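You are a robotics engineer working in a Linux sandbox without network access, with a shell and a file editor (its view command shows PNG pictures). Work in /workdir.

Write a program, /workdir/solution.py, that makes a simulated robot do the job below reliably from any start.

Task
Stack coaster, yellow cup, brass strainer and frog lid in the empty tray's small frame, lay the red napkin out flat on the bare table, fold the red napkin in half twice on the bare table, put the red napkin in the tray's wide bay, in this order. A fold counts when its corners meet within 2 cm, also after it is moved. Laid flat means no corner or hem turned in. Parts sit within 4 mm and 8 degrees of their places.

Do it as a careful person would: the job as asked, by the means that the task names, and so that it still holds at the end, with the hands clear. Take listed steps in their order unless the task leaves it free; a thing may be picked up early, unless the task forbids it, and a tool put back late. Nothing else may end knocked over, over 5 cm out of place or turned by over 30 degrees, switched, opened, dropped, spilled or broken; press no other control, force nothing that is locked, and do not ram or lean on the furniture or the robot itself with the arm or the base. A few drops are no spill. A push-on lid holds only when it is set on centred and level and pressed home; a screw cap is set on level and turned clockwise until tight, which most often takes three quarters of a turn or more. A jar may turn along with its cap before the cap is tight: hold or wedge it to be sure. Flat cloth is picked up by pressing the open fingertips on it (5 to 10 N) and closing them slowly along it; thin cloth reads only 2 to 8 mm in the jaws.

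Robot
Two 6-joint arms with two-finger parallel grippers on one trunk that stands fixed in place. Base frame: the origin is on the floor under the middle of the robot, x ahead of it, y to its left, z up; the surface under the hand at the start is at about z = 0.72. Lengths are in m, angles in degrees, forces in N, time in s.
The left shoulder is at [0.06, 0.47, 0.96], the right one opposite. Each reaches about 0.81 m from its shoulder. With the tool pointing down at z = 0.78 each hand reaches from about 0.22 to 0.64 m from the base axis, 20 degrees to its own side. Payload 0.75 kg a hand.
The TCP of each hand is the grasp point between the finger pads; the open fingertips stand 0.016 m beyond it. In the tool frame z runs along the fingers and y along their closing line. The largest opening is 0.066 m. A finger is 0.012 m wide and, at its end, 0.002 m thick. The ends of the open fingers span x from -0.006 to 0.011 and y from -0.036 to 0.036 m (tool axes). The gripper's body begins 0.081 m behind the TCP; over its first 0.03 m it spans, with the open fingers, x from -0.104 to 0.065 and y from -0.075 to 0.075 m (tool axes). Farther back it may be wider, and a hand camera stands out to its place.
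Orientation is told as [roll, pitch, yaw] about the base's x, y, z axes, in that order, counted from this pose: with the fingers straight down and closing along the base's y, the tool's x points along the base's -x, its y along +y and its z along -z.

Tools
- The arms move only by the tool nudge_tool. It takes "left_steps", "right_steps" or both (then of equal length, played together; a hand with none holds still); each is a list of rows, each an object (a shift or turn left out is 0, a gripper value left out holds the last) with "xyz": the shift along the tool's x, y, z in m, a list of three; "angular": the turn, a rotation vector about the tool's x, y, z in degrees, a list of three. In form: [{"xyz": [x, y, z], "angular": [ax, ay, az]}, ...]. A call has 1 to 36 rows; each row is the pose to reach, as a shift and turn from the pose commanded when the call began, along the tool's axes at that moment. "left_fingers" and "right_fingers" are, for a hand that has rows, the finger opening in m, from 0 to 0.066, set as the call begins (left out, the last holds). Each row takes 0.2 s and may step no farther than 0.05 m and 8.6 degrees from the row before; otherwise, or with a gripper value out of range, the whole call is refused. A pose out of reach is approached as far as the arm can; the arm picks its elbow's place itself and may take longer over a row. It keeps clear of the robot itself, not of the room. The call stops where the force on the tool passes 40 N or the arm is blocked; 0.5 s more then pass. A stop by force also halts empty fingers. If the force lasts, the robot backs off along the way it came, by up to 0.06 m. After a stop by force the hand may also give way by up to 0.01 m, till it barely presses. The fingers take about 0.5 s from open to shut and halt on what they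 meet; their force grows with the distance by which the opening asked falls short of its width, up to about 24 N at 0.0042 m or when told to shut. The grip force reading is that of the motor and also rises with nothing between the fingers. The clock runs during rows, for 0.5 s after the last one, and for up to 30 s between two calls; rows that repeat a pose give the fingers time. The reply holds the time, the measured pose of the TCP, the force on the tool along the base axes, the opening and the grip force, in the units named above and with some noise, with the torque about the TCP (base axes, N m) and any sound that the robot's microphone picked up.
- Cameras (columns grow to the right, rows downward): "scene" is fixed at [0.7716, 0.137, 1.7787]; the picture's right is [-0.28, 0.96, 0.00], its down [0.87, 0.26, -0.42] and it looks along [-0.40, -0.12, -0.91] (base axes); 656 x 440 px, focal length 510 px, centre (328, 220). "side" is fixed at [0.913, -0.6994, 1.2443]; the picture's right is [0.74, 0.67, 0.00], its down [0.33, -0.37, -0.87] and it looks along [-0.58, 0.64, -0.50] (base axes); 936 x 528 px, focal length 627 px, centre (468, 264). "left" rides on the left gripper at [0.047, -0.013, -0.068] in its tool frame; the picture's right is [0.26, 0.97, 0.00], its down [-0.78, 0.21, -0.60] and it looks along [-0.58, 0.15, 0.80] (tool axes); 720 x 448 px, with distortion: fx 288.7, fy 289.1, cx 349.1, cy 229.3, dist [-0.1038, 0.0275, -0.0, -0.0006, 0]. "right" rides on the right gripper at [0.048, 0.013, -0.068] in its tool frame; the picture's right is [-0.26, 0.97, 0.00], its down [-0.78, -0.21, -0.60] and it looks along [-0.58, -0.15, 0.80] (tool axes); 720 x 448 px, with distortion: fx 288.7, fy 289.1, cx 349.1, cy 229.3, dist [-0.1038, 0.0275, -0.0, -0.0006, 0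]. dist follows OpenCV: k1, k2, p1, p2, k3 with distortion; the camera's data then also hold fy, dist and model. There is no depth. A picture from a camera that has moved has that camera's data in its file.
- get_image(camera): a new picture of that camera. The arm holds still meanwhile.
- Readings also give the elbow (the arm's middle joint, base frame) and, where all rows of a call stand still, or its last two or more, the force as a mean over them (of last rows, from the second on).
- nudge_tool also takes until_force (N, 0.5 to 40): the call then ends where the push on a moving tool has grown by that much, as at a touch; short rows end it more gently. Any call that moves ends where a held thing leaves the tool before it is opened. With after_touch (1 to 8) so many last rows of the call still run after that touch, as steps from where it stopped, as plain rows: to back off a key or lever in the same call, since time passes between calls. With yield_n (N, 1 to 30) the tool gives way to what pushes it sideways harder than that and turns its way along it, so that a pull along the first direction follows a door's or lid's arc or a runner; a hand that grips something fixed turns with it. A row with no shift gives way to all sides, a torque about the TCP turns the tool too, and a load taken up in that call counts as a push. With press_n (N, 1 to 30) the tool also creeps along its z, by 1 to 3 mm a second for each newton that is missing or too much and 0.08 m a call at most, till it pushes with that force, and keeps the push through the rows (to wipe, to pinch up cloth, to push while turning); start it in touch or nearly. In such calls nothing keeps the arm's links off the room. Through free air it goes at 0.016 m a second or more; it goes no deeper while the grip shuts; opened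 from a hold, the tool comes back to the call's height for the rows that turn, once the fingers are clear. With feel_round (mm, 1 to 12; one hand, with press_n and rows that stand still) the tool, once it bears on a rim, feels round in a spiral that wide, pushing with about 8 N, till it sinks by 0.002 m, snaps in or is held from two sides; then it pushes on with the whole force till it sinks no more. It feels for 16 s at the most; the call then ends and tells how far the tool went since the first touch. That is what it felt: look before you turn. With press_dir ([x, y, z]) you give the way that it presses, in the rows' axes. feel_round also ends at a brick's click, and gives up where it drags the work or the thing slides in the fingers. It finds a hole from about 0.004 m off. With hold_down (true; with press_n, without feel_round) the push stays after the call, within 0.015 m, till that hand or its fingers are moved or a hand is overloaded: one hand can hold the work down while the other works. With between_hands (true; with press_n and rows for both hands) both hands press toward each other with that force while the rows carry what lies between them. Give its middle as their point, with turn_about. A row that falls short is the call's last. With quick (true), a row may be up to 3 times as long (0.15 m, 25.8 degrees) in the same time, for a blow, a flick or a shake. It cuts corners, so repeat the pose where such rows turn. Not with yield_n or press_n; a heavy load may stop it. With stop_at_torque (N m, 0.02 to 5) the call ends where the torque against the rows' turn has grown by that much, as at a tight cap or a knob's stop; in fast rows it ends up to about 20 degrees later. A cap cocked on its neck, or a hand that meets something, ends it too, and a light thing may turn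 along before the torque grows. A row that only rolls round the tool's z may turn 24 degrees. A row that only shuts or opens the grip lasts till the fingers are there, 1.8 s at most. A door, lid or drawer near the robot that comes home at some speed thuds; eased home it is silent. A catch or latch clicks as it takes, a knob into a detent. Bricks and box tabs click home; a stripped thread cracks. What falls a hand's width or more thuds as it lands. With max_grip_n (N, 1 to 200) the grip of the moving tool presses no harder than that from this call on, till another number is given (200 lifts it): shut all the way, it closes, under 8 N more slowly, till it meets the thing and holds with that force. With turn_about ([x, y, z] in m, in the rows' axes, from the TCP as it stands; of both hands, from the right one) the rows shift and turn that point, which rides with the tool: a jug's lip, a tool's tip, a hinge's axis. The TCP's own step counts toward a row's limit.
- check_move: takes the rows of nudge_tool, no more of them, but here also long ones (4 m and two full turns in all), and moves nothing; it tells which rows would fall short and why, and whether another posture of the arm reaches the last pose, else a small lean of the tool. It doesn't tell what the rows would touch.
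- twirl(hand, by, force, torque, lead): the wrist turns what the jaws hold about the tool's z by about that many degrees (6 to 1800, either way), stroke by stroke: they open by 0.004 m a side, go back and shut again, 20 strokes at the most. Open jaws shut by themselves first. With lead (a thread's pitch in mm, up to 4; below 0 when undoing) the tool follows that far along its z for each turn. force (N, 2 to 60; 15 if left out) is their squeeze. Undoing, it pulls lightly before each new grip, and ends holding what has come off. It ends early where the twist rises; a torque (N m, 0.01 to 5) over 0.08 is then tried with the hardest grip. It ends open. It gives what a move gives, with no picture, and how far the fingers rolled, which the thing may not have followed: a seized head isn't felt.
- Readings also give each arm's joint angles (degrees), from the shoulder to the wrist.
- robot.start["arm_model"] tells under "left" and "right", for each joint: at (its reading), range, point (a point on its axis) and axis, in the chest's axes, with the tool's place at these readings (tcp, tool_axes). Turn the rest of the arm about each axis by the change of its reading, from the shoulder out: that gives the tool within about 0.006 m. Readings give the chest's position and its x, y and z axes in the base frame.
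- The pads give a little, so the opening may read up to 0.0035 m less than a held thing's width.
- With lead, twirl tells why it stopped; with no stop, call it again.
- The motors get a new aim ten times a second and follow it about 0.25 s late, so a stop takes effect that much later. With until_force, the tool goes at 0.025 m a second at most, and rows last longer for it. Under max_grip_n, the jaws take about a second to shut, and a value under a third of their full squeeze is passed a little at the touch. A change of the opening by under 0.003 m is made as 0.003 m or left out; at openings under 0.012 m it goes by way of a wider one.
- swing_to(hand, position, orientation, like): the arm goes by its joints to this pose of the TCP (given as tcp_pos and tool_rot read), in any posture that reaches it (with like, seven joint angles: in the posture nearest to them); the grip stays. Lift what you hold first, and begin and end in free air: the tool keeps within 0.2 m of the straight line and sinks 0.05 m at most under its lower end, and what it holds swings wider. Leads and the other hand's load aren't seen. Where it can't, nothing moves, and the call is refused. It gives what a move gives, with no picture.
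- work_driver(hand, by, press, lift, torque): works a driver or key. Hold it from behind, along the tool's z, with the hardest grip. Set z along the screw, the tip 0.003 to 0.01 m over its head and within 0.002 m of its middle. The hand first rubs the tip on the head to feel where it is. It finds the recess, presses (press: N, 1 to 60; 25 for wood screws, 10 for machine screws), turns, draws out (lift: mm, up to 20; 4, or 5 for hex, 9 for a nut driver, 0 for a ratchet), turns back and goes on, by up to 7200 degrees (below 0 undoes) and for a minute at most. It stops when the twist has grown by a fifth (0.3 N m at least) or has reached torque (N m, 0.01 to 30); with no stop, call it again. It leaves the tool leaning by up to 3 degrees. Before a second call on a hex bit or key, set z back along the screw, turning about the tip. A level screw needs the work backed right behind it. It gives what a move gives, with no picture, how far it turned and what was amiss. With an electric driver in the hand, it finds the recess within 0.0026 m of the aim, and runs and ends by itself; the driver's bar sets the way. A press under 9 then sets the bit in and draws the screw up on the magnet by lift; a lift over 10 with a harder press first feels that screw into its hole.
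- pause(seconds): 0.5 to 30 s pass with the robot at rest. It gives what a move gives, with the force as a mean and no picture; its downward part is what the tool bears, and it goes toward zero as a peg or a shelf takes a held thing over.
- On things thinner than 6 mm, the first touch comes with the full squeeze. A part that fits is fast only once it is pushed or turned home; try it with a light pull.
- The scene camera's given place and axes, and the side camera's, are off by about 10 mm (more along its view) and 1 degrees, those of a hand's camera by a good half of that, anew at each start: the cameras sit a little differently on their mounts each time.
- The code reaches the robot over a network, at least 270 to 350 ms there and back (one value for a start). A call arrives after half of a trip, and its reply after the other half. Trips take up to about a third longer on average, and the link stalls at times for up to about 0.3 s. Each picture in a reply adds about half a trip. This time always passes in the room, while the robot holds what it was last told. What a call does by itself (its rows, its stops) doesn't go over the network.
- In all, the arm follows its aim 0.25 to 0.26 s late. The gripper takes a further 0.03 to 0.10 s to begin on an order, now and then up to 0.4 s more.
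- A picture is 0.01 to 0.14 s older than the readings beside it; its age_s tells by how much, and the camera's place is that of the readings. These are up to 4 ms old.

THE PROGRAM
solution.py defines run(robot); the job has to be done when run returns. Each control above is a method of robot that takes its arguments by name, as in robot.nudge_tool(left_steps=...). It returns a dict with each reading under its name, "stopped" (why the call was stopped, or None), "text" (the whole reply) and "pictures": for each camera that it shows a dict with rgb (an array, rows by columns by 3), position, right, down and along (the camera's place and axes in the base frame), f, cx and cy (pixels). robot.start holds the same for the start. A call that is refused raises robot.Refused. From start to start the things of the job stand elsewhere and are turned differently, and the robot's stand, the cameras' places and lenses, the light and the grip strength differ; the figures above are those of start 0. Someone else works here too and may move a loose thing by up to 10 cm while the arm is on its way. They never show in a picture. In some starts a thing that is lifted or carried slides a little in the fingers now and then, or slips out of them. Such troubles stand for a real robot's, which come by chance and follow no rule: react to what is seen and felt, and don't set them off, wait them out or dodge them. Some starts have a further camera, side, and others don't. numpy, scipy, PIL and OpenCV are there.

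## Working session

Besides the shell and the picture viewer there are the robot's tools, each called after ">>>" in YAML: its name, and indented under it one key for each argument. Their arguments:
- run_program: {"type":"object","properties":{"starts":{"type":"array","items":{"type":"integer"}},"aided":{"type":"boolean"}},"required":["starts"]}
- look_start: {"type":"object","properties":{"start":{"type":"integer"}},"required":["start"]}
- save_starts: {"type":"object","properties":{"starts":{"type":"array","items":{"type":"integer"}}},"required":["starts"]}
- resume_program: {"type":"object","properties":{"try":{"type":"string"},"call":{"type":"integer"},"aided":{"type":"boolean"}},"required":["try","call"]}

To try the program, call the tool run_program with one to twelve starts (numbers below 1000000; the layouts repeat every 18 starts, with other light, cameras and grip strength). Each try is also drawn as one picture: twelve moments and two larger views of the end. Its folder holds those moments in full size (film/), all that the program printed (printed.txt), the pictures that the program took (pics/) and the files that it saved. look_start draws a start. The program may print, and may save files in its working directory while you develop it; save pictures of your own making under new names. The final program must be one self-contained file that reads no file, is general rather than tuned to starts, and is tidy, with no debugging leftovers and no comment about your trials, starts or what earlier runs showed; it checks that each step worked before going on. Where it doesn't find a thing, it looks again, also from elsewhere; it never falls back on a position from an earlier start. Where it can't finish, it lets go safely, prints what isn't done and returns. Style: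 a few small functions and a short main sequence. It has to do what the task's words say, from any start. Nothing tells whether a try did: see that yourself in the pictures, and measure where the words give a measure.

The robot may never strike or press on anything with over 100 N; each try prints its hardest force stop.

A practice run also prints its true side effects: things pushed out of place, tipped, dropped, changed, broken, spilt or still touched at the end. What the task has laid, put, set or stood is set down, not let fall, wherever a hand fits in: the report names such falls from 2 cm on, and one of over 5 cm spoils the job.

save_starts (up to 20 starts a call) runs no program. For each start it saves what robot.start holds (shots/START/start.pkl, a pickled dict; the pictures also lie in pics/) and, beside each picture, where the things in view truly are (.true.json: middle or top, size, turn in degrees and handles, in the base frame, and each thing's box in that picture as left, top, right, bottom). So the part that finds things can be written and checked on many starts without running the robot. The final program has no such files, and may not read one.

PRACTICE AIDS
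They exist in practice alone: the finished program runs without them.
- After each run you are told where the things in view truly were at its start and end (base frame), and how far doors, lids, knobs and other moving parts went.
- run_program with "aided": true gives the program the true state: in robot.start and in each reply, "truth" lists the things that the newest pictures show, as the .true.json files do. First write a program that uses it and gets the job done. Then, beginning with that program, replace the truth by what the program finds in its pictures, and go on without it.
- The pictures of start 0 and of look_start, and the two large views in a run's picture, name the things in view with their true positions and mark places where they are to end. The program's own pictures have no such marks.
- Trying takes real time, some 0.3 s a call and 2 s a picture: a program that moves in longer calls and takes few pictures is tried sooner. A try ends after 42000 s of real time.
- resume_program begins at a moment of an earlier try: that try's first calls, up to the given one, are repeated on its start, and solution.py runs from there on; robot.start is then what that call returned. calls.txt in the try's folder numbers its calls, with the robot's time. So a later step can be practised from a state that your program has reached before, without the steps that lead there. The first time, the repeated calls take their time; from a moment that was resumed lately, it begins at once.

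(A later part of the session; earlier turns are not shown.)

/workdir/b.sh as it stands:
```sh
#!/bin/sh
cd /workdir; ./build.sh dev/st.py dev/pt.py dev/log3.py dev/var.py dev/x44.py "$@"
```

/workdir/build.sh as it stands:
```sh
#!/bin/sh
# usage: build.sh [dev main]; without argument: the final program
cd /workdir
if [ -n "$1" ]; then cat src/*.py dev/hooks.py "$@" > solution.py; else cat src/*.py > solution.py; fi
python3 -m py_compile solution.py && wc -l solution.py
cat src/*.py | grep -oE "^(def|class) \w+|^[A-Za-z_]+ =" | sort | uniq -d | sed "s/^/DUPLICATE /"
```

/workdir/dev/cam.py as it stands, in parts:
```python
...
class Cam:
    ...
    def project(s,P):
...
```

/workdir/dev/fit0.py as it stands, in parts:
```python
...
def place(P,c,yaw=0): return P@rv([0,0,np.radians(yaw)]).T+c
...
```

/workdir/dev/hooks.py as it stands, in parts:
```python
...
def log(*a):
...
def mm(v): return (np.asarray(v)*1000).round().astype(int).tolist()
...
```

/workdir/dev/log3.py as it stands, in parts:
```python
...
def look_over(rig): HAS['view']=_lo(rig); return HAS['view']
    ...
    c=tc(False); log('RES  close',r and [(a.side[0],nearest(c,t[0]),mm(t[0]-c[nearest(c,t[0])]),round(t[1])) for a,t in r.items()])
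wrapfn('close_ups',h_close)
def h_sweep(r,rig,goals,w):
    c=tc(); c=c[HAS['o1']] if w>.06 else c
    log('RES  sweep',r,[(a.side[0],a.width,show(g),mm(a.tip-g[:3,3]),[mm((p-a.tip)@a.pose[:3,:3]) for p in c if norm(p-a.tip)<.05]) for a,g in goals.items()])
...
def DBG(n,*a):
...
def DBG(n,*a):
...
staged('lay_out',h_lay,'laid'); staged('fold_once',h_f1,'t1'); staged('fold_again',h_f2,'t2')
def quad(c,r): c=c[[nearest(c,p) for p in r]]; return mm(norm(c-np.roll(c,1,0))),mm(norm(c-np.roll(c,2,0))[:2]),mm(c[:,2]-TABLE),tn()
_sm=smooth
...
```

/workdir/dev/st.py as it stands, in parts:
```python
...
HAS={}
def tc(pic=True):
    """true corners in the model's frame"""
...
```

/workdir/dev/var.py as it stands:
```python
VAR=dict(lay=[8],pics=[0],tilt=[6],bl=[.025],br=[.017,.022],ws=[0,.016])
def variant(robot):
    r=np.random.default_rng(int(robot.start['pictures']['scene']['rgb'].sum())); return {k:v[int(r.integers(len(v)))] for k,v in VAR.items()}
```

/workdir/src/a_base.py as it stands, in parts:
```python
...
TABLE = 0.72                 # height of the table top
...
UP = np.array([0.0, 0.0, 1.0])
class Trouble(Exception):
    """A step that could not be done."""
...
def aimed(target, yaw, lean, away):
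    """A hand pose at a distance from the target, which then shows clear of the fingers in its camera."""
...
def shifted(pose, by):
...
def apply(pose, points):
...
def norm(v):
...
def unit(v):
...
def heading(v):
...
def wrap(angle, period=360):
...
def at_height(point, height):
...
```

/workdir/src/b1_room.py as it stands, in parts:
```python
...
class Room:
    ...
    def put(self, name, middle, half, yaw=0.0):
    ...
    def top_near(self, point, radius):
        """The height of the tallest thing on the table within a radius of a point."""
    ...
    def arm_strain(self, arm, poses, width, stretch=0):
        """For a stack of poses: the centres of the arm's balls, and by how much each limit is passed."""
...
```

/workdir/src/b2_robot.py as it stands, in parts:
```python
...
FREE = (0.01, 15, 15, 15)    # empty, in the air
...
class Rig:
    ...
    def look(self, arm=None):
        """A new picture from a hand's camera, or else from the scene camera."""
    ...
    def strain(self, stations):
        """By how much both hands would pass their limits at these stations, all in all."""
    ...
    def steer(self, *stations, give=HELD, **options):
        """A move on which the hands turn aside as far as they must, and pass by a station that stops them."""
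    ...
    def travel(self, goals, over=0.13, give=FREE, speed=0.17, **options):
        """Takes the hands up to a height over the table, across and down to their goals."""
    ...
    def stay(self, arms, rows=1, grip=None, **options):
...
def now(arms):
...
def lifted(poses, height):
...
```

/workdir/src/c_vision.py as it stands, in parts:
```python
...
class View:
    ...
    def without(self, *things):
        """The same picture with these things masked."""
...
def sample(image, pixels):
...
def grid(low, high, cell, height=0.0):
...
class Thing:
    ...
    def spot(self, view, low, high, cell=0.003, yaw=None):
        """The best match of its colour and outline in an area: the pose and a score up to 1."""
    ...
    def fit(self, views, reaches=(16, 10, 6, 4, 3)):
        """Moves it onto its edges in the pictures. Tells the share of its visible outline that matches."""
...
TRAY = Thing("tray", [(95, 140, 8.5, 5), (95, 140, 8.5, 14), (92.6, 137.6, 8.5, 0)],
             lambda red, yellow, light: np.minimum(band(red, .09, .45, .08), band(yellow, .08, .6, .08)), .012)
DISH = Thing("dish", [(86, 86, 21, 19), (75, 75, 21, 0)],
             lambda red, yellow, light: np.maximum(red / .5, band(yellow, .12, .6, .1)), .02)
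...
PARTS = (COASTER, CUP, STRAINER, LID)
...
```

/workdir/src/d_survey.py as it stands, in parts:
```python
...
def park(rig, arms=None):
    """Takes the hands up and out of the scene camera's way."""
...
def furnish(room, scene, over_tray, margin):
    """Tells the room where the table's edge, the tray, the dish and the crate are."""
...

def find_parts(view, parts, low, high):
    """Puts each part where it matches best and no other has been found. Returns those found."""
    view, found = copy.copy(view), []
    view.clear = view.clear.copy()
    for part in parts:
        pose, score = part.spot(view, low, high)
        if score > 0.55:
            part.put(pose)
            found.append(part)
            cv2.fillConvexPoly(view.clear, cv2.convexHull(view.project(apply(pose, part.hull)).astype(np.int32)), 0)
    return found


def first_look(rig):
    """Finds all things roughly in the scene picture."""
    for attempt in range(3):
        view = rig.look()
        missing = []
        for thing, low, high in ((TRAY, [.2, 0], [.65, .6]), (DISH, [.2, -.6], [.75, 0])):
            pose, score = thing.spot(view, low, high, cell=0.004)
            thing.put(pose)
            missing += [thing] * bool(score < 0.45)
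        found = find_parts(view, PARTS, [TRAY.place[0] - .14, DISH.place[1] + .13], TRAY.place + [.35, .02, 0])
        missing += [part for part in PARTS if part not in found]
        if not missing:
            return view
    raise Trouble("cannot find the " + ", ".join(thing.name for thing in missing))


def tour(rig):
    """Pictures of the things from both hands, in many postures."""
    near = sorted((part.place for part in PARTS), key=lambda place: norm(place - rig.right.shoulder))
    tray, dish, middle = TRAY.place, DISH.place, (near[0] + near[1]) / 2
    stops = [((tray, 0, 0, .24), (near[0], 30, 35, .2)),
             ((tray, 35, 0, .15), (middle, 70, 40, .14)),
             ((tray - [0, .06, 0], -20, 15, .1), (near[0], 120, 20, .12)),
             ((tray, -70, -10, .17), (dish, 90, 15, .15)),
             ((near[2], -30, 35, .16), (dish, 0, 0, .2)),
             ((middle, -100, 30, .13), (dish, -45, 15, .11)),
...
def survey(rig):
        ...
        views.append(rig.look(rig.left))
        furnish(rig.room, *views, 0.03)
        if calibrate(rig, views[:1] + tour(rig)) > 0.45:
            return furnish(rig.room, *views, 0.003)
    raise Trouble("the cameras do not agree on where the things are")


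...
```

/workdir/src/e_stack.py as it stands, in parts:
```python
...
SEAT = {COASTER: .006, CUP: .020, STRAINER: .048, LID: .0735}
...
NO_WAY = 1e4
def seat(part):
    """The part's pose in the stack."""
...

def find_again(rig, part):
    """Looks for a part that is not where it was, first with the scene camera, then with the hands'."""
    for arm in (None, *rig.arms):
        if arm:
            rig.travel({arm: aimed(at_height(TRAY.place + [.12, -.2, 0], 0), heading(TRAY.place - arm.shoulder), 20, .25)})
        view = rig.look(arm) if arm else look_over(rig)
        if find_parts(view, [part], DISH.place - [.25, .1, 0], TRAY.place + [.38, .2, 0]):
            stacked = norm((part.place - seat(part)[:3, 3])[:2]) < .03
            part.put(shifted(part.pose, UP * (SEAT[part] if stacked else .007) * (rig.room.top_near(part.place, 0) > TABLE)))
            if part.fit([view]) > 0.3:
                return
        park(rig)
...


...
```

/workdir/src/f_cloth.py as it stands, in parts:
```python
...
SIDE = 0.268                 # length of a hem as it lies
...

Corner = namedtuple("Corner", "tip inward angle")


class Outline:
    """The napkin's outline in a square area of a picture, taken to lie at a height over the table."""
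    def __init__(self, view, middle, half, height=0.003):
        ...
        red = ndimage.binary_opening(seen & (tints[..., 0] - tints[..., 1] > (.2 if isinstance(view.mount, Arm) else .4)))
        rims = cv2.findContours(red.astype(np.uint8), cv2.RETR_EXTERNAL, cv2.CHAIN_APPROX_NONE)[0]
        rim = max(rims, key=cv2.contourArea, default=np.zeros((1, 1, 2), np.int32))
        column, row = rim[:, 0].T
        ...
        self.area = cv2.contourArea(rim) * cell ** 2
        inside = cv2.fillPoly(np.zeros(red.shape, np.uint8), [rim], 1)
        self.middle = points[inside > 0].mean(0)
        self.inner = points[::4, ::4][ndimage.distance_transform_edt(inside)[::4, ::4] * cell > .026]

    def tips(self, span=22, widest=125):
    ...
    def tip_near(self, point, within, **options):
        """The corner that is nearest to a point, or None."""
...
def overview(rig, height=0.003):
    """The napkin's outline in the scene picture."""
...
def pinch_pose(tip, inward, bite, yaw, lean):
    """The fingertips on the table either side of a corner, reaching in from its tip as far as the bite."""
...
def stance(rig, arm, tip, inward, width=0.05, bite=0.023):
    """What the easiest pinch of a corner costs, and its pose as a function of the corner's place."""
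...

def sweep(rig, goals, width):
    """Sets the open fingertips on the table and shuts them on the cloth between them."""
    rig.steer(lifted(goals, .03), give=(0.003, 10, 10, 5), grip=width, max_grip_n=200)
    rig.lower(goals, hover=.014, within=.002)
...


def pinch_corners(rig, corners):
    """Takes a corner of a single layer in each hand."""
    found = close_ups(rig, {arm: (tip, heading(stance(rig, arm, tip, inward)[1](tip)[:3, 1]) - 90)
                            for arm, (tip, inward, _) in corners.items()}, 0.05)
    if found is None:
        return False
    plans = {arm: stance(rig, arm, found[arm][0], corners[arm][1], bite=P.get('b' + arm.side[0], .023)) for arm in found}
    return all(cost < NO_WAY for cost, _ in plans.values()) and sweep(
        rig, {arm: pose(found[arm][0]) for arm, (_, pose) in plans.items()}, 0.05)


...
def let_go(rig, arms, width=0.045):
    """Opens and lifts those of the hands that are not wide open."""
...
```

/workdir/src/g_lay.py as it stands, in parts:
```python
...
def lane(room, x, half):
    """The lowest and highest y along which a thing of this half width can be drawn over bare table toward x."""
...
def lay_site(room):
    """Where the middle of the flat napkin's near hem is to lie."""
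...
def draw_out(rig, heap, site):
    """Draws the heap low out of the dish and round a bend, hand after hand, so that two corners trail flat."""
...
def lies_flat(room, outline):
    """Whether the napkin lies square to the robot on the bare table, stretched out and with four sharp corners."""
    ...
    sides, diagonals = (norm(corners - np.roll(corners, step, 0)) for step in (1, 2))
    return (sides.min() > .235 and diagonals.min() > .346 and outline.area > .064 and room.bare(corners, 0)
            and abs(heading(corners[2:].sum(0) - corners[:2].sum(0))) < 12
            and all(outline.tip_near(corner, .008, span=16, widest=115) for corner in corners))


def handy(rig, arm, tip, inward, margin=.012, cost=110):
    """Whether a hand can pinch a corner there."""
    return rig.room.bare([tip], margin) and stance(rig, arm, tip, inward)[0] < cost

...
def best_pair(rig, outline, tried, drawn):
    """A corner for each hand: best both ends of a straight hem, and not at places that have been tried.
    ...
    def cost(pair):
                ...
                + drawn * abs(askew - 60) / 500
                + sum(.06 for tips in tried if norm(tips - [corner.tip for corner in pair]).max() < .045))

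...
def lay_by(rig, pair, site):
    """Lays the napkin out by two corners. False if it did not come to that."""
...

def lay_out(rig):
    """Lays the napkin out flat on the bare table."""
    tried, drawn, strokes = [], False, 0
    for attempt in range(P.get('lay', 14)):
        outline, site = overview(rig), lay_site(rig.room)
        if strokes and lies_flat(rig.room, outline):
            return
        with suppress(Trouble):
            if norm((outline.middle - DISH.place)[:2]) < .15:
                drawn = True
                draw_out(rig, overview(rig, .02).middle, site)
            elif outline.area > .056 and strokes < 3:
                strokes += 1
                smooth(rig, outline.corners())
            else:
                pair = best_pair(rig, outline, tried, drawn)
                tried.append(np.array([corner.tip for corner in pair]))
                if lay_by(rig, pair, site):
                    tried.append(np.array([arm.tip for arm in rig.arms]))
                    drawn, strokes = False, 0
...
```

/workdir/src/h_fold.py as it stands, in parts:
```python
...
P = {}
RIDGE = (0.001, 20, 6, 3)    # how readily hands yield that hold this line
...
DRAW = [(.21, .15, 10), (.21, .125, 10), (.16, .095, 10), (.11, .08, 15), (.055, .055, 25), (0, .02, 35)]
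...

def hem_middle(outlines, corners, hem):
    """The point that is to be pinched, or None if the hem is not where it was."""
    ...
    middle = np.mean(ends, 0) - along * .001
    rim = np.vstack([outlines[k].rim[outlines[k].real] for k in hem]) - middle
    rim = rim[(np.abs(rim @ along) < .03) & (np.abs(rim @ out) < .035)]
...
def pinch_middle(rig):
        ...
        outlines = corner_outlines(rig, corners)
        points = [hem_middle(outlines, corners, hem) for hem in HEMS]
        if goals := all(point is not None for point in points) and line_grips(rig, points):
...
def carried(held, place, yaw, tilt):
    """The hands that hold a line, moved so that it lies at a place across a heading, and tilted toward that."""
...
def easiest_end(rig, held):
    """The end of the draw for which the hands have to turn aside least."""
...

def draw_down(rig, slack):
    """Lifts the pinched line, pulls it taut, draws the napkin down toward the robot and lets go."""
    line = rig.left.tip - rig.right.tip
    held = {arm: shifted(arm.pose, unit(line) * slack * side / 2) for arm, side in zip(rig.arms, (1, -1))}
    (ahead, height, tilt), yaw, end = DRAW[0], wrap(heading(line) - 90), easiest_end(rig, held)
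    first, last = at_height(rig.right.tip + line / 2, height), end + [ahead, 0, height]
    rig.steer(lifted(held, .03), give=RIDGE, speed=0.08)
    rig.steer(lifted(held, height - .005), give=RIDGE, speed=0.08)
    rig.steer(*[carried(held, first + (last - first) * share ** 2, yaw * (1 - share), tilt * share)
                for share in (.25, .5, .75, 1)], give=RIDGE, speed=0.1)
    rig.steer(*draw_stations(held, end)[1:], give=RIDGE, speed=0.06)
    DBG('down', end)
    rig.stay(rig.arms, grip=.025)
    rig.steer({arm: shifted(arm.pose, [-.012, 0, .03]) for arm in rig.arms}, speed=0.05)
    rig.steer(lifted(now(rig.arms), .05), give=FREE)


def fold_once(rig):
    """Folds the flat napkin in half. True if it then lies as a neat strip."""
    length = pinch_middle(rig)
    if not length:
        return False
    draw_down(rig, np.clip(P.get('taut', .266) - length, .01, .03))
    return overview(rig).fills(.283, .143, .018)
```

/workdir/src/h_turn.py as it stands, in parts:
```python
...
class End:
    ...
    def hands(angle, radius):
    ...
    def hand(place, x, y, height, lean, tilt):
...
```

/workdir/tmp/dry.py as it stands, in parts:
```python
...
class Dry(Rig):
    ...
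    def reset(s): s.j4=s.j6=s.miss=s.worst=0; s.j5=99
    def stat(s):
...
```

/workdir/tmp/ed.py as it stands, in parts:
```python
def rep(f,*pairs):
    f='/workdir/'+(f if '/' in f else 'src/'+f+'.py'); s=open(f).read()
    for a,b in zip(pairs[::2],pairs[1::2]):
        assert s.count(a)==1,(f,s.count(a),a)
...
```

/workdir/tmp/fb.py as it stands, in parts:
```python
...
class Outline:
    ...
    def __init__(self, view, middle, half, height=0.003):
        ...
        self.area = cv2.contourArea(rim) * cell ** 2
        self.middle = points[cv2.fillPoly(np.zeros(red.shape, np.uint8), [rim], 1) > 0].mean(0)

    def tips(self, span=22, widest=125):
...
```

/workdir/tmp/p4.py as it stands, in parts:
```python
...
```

```bash
cd /workdir/tmp; cat > e1.py <<'E'
from ed import *
# survey
fn('d_survey','find_parts','''
def find_parts(view, parts, low, high):
    """The poses of those parts that show in a picture, each where it matches best and no other has been found."""
    view, found = view.without(), {}
    for part in parts:
        pose, score = part.spot(view, low, high)
        if score > 0.55:
            found[part] = pose
            cv2.fillConvexPoly(view.clear, cv2.convexHull(view.project(apply(pose, part.hull)).astype(np.int32)), 0)
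    return found


def lookouts(rig, scene):
    """Yields the scene picture, and then as long as it takes pictures of the table from the hands."""
    yield scene
    for aside, arm in product((.2, .35), rig.arms):
        target = at_height(TRAY.place + [.12, -aside, 0], 0)
        rig.travel({arm: aimed(target, heading(target - arm.shoulder), 20, .25)})
        yield rig.look(arm)
        park(rig)
''')
fn('d_survey','first_look','''
def first_look(rig):
    """Finds the tray and the dish roughly in the scene picture."""
    for attempt in range(3):
        view, missing = rig.look(), []
        for thing, low, high in ((TRAY, [.2, 0], [.65, .6]), (DISH, [.2, -.6], [.75, 0])):
            pose, score = thing.spot(view, low, high, cell=0.004)
            thing.put(pose)
            missing += [thing.name] * bool(score < 0.45)
        if not missing:
            return view
    raise Trouble("cannot find the " + ", ".join(missing))


def locate_parts(rig, scene):
    """Finds the parts roughly."""
    found = {}
    for view in lookouts(rig, scene):
        found = find_parts(view, PARTS, [TRAY.place[0] - .14, DISH.place[1] + .13], TRAY.place + [.35, .02, 0]) | found
        if len(found) == len(PARTS):
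            for part, pose in found.items():
                part.put(pose)
            return
    raise Trouble("cannot find the " + ", ".join(part.name for part in PARTS if part not in found))
''')
rep('d_survey','''        furnish(rig.room, *views, 0.03)
''','''        furnish(rig.room, *views, 0.03)
        locate_parts(rig, views[0])
''')
fn('e_stack','find_again','''
def find_again(rig, part):
    """Looks for a part that is not where it was, first with the scene camera, then with the hands'."""
    for view in lookouts(rig, look_over(rig)):
        for pose in find_parts(view, [part], DISH.place - [.25, .1, 0], TRAY.place + [.38, .2, 0]).values():
            stacked = norm((pose - seat(part))[:2, 3]) < .03
            part.put(shifted(pose, UP * (SEAT[part] if stacked else .007) * (rig.room.top_near(pose[:3, 3], 0) > TABLE)))
            if part.fit([view]) > 0.3:
                return
    raise Trouble(f"cannot find the {part.name}")
''')
# outline
rep('f_cloth','''        rims = cv2.findContours(red.astype(np.uint8), cv2.RETR_EXTERNAL, cv2.CHAIN_APPROX_NONE)[0]
''','''        hidden = cv2.morphologyEx(red.astype(np.uint8), cv2.MORPH_CLOSE, np.ones((61, 61))) * ~seen
        rims = cv2.findContours(red | hidden, cv2.RETR_EXTERNAL, cv2.CHAIN_APPROX_NONE)[0]
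''','''        inside = cv2.fillPoly(np.zeros(red.shape, np.uint8), [rim], 1)
        self.middle = points[inside > 0].mean(0)
        self.inner = points[::4, ::4][ndimage.distance_transform_edt(inside)[::4, ::4] * cell > .026]
''','''        self.middle = points[cv2.fillPoly(np.zeros(red.shape, np.uint8), [rim], 1) > 0].mean(0)
''')
fn('f_cloth','stance','''
def stances(rig, arm, tip, inward):
    """What the hand's easiest pinches of a corner cost, and their poses."""
    options = np.array(list(product(range(-30, 31, 5), range(-20, 51, 5))))
    bite = P.get('bl', .025) if arm is rig.left else P.get('br', .019)
    poses = np.array([pinch_pose(tip, inward, bite, inward + turn_, lean) for turn_, lean in options])
    over = rig.room.arm_strain(arm, poses, SWEEP)[1].max(1)
    brink = poses[:, 0, 3] - np.abs(poses[:, 0, 1]) * SWEEP / 2 < rig.room.edge
    costs = np.abs(options - [0, 10]) @ [2, 1] + 3000 * np.maximum(over + .003, 0) + NO_WAY * (brink | (over > .005))
    best = np.argsort(costs)[:50]
    return costs[best], poses[best]


def corner_grips(rig, corners):
    """Both hands' poses for pinching a corner each, clear of each other; None if there are none."""
    options = {arm: stances(rig, arm, *corners[arm][:2]) for arm in rig.arms}
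    picks = dict(zip(rig.arms, np.indices((50, 50)).reshape(2, -1)))
    poses = {arm: options[arm][1][pick] for arm, pick in picks.items()}
    costs = sum(options[arm][0][pick] for arm, pick in picks.items())
    costs += 2e4 * rig.room.strain(poses, dict.fromkeys(poses, SWEEP), ()).max(1)
    return {arm: poses[arm][costs.argmin()] for arm in poses} if costs.min() < NO_WAY else None
''')
fn('f_cloth','close_ups','''
def close_ups(rig, corners, grips):
    """Looks at a corner with each hand, and returns where they truly are; None if one is not there."""
    rig.travel({arm: aimed(at_height(corners[arm].tip, 0), heading(grip[:3, 1]) - 90, -5, .08) for arm, grip in grips.items()},
               over=.1, grip=SWEEP)
    found = {arm: Outline(rig.look(arm), tip, .07).tip_near(tip, .03, widest=140) for arm, (tip, *_) in corners.items()}
    return {arm: corners[arm]._replace(tip=found[arm].tip) for arm in found} if all(found.values()) else None
''')
fn('f_cloth','pinch_corners','''
def pinch_corners(rig, corners):
    """Takes a corner of a single layer in each hand."""
    grips = corner_grips(rig, corners)
    corners = grips and close_ups(rig, corners, grips)
    grips = corners and corner_grips(rig, corners)
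    return grips and sweep(rig, grips)
''')
rep('f_cloth','def sweep(rig, goals, width):','def sweep(rig, goals):','give=(0.003, 10, 10, 5), grip=width, max_grip_n=200)','give=(0.003, 10, 10, 5), grip=SWEEP, max_grip_n=200)',
'''
Corner = namedtuple''','''SWEEP = 0.05                 # finger opening with which a corner is swept up

Corner = namedtuple''')
rep('g_lay','stance(rig, arm, tip, inward)[0] < cost','stances(rig, arm, tip, inward)[0][0] < cost','sum(.06 for tips','sum(.03 for tips',
 'diagonals.min() > .346','diagonals.min() > .338','span=16, widest=115) for corner in corners','span=16, widest=145) for corner in corners')
fn('g_lay','smooth','')
fn('g_lay','lay_out','''
def lay_out(rig):
    """Lays the napkin out flat on the bare table."""
    tried, drawn = [], False
    for attempt in range(P.get('lay', 14)):
        outline, site = overview(rig), lay_site(rig.room)
        if lies_flat(rig.room, outline):
            return
        with suppress(Trouble):
            if norm((outline.middle - DISH.place)[:2]) < .15:
                drawn = True
                draw_out(rig, overview(rig, .02).middle, site)
            else:
                pair = best_pair(rig, outline, tried, drawn)
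                tried.append(np.array([corner.tip for corner in pair]))
                drawn &= not lay_by(rig, pair, site)
        let_go(rig, rig.arms)
    raise Trouble("the napkin does not lie flat")
''')
rep('dev/log3.py','def h_sweep(r,rig,goals,w):\n    c=tc(); c=c[HAS[\'o1\']] if w>.06 else c','def h_sweep(r,rig,goals):\n    c=tc()')
s=open('../dev/log3.py').read(); s=s[:s.index('def quad(')]
s+='''
def draw_down(rig, slack):
    line = rig.left.tip - rig.right.tip
    held = {arm: shifted(arm.pose, unit(line) * slack * side / 2) for arm, side in zip(rig.arms, (1, -1))}
    (ahead, height, tilt), yaw, end = DRAW[0], wrap(heading(line) - 90), easiest_end(rig, held)
    first, last = at_height(rig.right.tip + line / 2, height), end + [ahead, 0, height]
    def L(tag,pic=False):
        c=tc()[HAS['o1']]; h=np.array([rig.left.tip]*2+[rig.right.tip]*2)
        if pic:
            for a in rig.arms: rig.look(a)
        log('RES  d',tag,'T-B',mm((c[1::2]-c[::2])[:,:2]),'y',mm((c-h)[:,1]),'x',mm((c-h)[:,0]),'z',mm(c[:,2]-TABLE),mm([norm(h[0]-h[2])])); return (c[1::2]-c[::2])[:,1].mean()
    def St(prof): return [carried(held,end+[a,s,h],0,t) for (a,h,t),s in zip(DRAW,prof)]
    def up(prof): rig.steer(carried(held,end+[.03,0,.08],0,20),carried(held,end+[.12,prof[0]/2,.145],0,10),St(prof)[0],give=RIDGE,speed=.1)
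    def down(tag,prof,pic=False):
        L(tag+' hang',pic); S=St(prof); rig.steer(*S[1:3],give=RIDGE,speed=.06); L(tag+' mid ',pic); rig.steer(*S[3:],give=RIDGE,speed=.06); return L(tag+' END ')
    rig.steer(lifted(held, .03), give=RIDGE, speed=0.08)
    rig.steer(lifted(held, height - .005), give=RIDGE, speed=0.08)
    rig.steer(*[carried(held, first + (last - first) * share ** 2, yaw * (1 - share), tilt * share)
                for share in (.25, .5, .75, 1)], give=RIDGE, speed=0.1)
    PR={'0':np.zeros(6),'e':.035*np.array([1,1,.3,0,0,0]),'l':.07*np.array([1,1,.76,.52,.26,0])}; res={}
    low,high=lane(rig.room,end[0],SIDE/2+.012)
    for k,p in PR.items(): p-=np.clip(end[1]+p[0]-high,0,max(end[1]-low,0))
    res['0']=down('0',PR['0'],True)
    for k in P.get('order','el'):
        try: up(PR[k]); res[k]=down(k,PR[k])
        except Trouble as e: log('RES  d',k,e)
    k=min(res,key=lambda k:abs(res[k]-6)); up(PR[k]); down(k,PR[k])
    DBG('down', end)
    rig.stay(rig.arms, grip=.025)
    rig.steer({arm: shifted(arm.pose, [-.012, 0, .03]) for arm in rig.arms}, speed=0.05)
    rig.steer(lifted(now(rig.arms), .05), give=FREE)
'''
i=s.index('\ndef draw_down'); open('../dev/log3.py','w').write(s[:i]); open('../dev/x47.py','w').write(s[i:])
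E
python3 e1.py; cd ..; sed -i '1s/.*/VAR=dict(lay=[7],pics=[0],tilt=[6],order=["el","le"])/' dev/var.py; grep -n "\.inner" src/*; ./b.sh dev/x47.py; cat tmp/dry4.py; cat tmp/p1.py | head -30
```

```text
2233 solution.py
import sys,os; sys.path.insert(0,'tmp')
import lib
from dry import *
lib.still_there=still_there
for n in map(int,sys.argv[1:] or range(18)):
    r=Dry(n); o=[]
    for p in PARTS: p.put(seat(p)); mark(r.room,p)
    try:
        park(r); r.reset(); s=lay_site(r.room); draw_out(r,DISH.place,s); o.append('draw '+r.stat())
        for k in (0,1):
            park(r); c=s+np.array([[-.01,.135,0],[-.01,-.135,0],[.26-.03*(1-k),-.135,0],[.26-.03*k,.135,0]]); smooth(r,c); o.append(f'sm{k} '+r.stat())
    except Trouble as e: o.append(str(e)+r.stat())
    print(n,s[:2],' | '.join(o))
import sys; sys.path.insert(0,'tmp')
from lib import *
import re,os
# cache outlines at 'hem' events
def outlines(run):
    c=f'/workdir/tmp/ol_{os.path.basename(run)}.pkl'
    if os.path.exists(c): return pickle.load(open(c,'rb'))
    st=statefor(run); rig,V=loadcal(run,st); L=open(run+'/dev.txt').read().split('\n'); out=[]
    for i,l in enumerate(L):
        if re.match(r'RES +overview',l):
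            n=int(re.match(r'#(\d+)',[x for x in L[:i] if re.match(r"#\d+ pic.*scene",x)][-1])[1]); v=[v for v in V if v.n==n][0]
            o=Outline(v,np.array([rig.room.edge+.2,TRAY.place[1]-.3]),.5); T=v.T; t=T.get('guest tray'); 
            g=(TRAY.place-np.array(t['centre']))*[1,1,0] if t else 0
            out.append((v.f,o.__dict__,np.array(T['red napkin']['own_corners'])+g))
        if l.startswith('RES laid'): break
    pickle.dump((st,out),open(c,'wb')); return st,out
def rigof(st,n):
    S=pickle.load(open(st,'rb')); start=dict(startof(n%18)); start['arm_model']=S['model']; rig=Rig(Fake(start))
    for th,p in zip(THINGS,S['poses']): th.put(p)
    rig.room.boxes,rig.room.edge=S['boxes'],S['edge']; return rig
def mk(d): o=Outline.__new__(Outline); o.__dict__.update(d); return o
if __name__=='__main__':
  for run in sorted(glob.glob('/workdir/runs/204_*')):
    st,out=outlines(run); rig=rigof(st,int(run.split('start')[1]))
    for k,(f,d,c) in enumerate(out):
        if k!=2 and not(run.endswith('107') and k in(4,9)): continue
        o=mk(d); print(run[-3:],k,[(int(np.argmin(norm((c-t.tip)[:,:2]))),int(1000*norm((c-t.tip)[:,:2]).min()),int(t.inward),int(t.angle),*[int(min(999,stance(rig,a,t.tip,t.inward)[0])) for a in rig.arms]) for t in o.tips(widest=140)])
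```

```bash
cd /workdir/tmp; python3 p4.py 214_start134 269; cat dry.py | head -40; cat > dry4.py <<'E'
import sys,os; sys.path.insert(0,'tmp')
import lib
from dry import *
for n in map(int,sys.argv[1:] or range(18)):
    r=Dry(n); o=[]
    try:
        park(r); r.reset()
        for v in lookouts(r,0): o.append(r.stat())
    except Trouble as e: o.append(str(e)+r.stat())
    print(n,' | '.join(o))
r=Dry(7); t=time.time()
g=corner_grips(r,{r.left:Corner(at_height([.345,-.04],0),37,90),r.right:Corner(at_height([.49,-.11],0),115,90)}); print(time.time()-t,[(heading(p[:3,1])-90,p[:3,2]) for p in g.values()],r.strain([g]))
E
python3 dry4.py
```

```text
[array([0.278, 0.122, 0.723]), array([0.551, 0.125, 0.723])] None
[array([ 0.307, -0.142,  0.723]), array([ 0.566, -0.13 ,  0.723])] [ 0.435 -0.125  0.722]
{0: 0.02, 1: 0.0234, 3: 0.0125, 2: 0.0129}
import sys,os; sys.path.insert(0,'tmp')
from lib import *
class Dry(Rig):
    def __init__(s,n):
        Rig.__init__(s,Fake(startof(n))); T=truth(n); s.reset()
        for k,th in NAMES.items():
            th.put(level([*T[k]['centre'][:2],TABLE],wrap(T[k]['yaw']+90,90 if th is DISH else 180)))
        mark(s.room,TRAY,DISH); s.room.edge=TRAY.place[0]-.128; s.room.put('crate',at_height(TRAY.place+[.344,.231,0],.155),[.203,.203,.158])
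    def reset(s): s.j4=s.j6=s.miss=s.worst=0; s.j5=99
    def stat(s):
        r=f"{s.j4:.0f}/{s.j5:.0f}/{s.j6:.0f}"+(f" MISS{s.miss*1000:.0f}" if s.miss>.002 else '')+(f" S{s.worst*1000:.0f}" if s.worst>.003 else ''); s.reset(); return r
    def ease(s,*a,**k):
        e,w=Rig.ease(s,*a,**k)
        if not any(a[1]): return e,w
        s.worst=max(s.worst,w)
        if w>.003 and not k.get('alone') and os.environ.get('V'):
            for i,g in enumerate(e):
                G={**now(s.arms),**g}; P={x:p[None] for x,p in G.items()}; W={x:x.width for x in G}; t=s.room.strain(P,W,G)[0]
                if t.max()>.003:
                    nb=len(Room.RADII); names=['span','near','bend','roll','wedge']+['table']*(nb-6)+[f'{b}{j}' for b in s.room.boxes for j in range(nb)]
                    names=[x.side[0]+':'+n for x in G for n in names]+[f'arms{j}' for j in range(nb)]
                    print('   ',i,len(e),[(names[j],round(t[j]*1000)) for j in np.argsort(-t)[:3]],[(p[:3,3].round(3).tolist(),round(heading(p[:3,1])-90),round(np.degrees(np.arccos(-p[2,2]))),round(heading(p[:3,2]))) for p in G.values()])
        return e,w
    def move(s,*st,speed=.14,grip=None,**k):
        for g in fill([now(st[0]),*st],.02,4):
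            for a,p in g.items():
                a.joints,m=a.solve(p,a.joints); d=np.degrees(a.joints); s.miss=max(s.miss,m); s.j4=max(s.j4,abs(d[3])); s.j5=min(s.j5,d[4]); s.j6=max(s.j6,abs(d[5]))
                if grip is not None: a.width=max(grip,.003)
        return True
    def stay(s,arms,rows=1,grip=None,**k):
        for a in arms:
            if grip is not None: a.width=.053 if k.get('max_grip_n')==22 else max(grip,.003)
    def look(s,arm=None): return None
def still_there(*a): return True
def in_hand(*a): pass
if __name__=='__main__':
  import lib; lib.still_there=still_there; lib.in_hand=in_hand
  for n in map(int,sys.argv[1:] or range(18)):
    r=Dry(n); o=[]
    try:
0 0/99/0 | 1/47/5 | 1/47/5 | 1/54/5 | 1/50/5
1 0/99/0 | 1/47/5 | 1/47/5 | 1/54/5 | 1/50/5
2 0/99/0 | 1/50/8 | 1/43/8 | 3/42/7 | 1/59/7
3 0/99/0 | 1/47/7 | 1/47/7 | 2/52/6 | 1/54/6
4 0/99/0 | 1/47/5 | 1/47/5 | 1/54/5 | 1/50/5
5 0/99/0 | 1/45/5 | 1/45/5 | 1/48/5 | 1/48/5
6 0/99/0 | 1/45/4 | 1/45/4 | 1/51/4 | 1/48/4
7 0/99/0 | 1/46/5 | 1/46/5 | 1/54/5 | 1/50/5
8 0/99/0 | 1/47/5 | 1/47/5 | 1/54/5 | 1/50/5
9 0/99/0 | 1/51/5 | 1/51/5 | 1/54/5 | 1/46/5
10 0/99/0 | 1/51/5 | 1/51/5 | 1/54/5 | 1/46/5
11 0/99/0 | 1/45/5 | 1/45/5 | 1/48/5 | 1/48/5
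12 0/99/0 | 2/48/8 | 2/28/8 | 4/28/8 | 1/55/8
13 0/99/0 | 1/45/5 | 1/45/5 | 1/48/5 | 1/48/5
14 0/99/0 | 1/45/5 | 1/45/5 | 1/48/5 | 1/48/5
15 0/99/0 | 1/47/7 | 1/47/7 | 2/52/6 | 1/54/6
16 0/99/0 | 1/46/4 | 1/46/4 | 1/54/4 | 1/46/4
17 0/99/0 | 1/45/4 | 1/45/4 | 1/48/4 | 1/48/4
0.33281993865966797 [(np.float64(17.000000000000014), array([ 0.404,  0.124, -0.906])), (np.float64(-245.0), array([-0.109,  0.235, -0.966]))] 0.0
```

```bash
cd /workdir/tmp; cat >> p4.py <<'E'
ims=[]
for k,v in zip((0,1,3,2),V[i+1:i+5]):
    m=.6*corners[k]+.4*corners.mean(0); pts=grid(m[:2]-.16,m[:2]+.16,.001,.003); px=v.project(pts); im=sample(v.rgb,px).copy(); im[sample(v.clear,px)<.99]//=2
    for p,r in zip(outl[k].rim,outl[k].real):
        a,b=((p-pts[0,0])[:2]*1000).astype(int); im[a,b]=(0,255,0) if r else (0,0,255)
    ims.append(im[::-1,::-1][:320,:320])
cv2.imwrite('v.png',np.hstack(ims)[...,::-1])
E
python3 p4.py 214_start134 269
```

```text
[array([0.278, 0.122, 0.723]), array([0.551, 0.125, 0.723])] None
[array([ 0.307, -0.142,  0.723]), array([ 0.566, -0.13 ,  0.723])] [ 0.435 -0.125  0.722]
{0: 0.02, 1: 0.0234, 3: 0.0125, 2: 0.0129}
```

View /workdir/tmp/v.png

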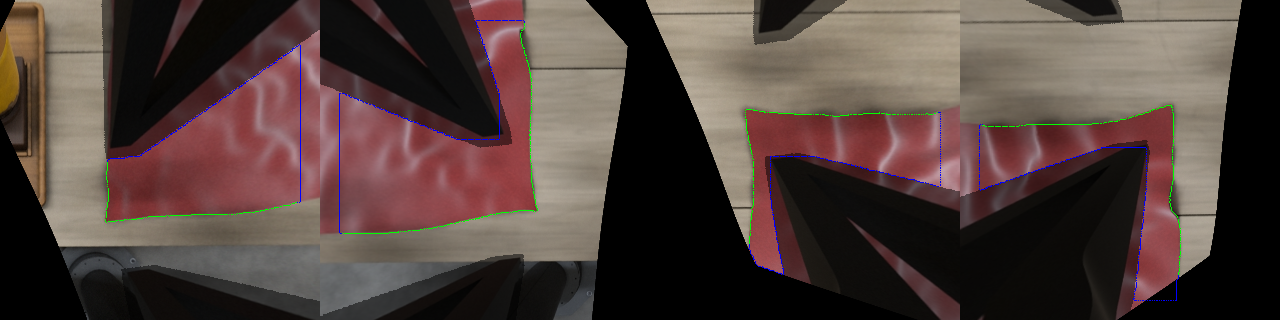

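```bash
cd /workdir/tmp; cat > e1.py <<'E'
from ed import *
rep('h_fold','def hem_middle(outlines, corners, hem):','def hem_middle(whole, outlines, corners, hem):',
'np.vstack([outlines[k].rim[outlines[k].real] for k in hem]) - middle','np.vstack([whole.rim] + [outlines[k].rim[outlines[k].real] for k in hem]) - middle',
'[hem_middle(outlines, corners, hem)','[hem_middle(outline, outlines, corners, hem)')
E
python3 e1.py; cd ..; ./b.sh dev/x47.py; cp -r src bak/src_215
```

```text
2233 solution.py
```

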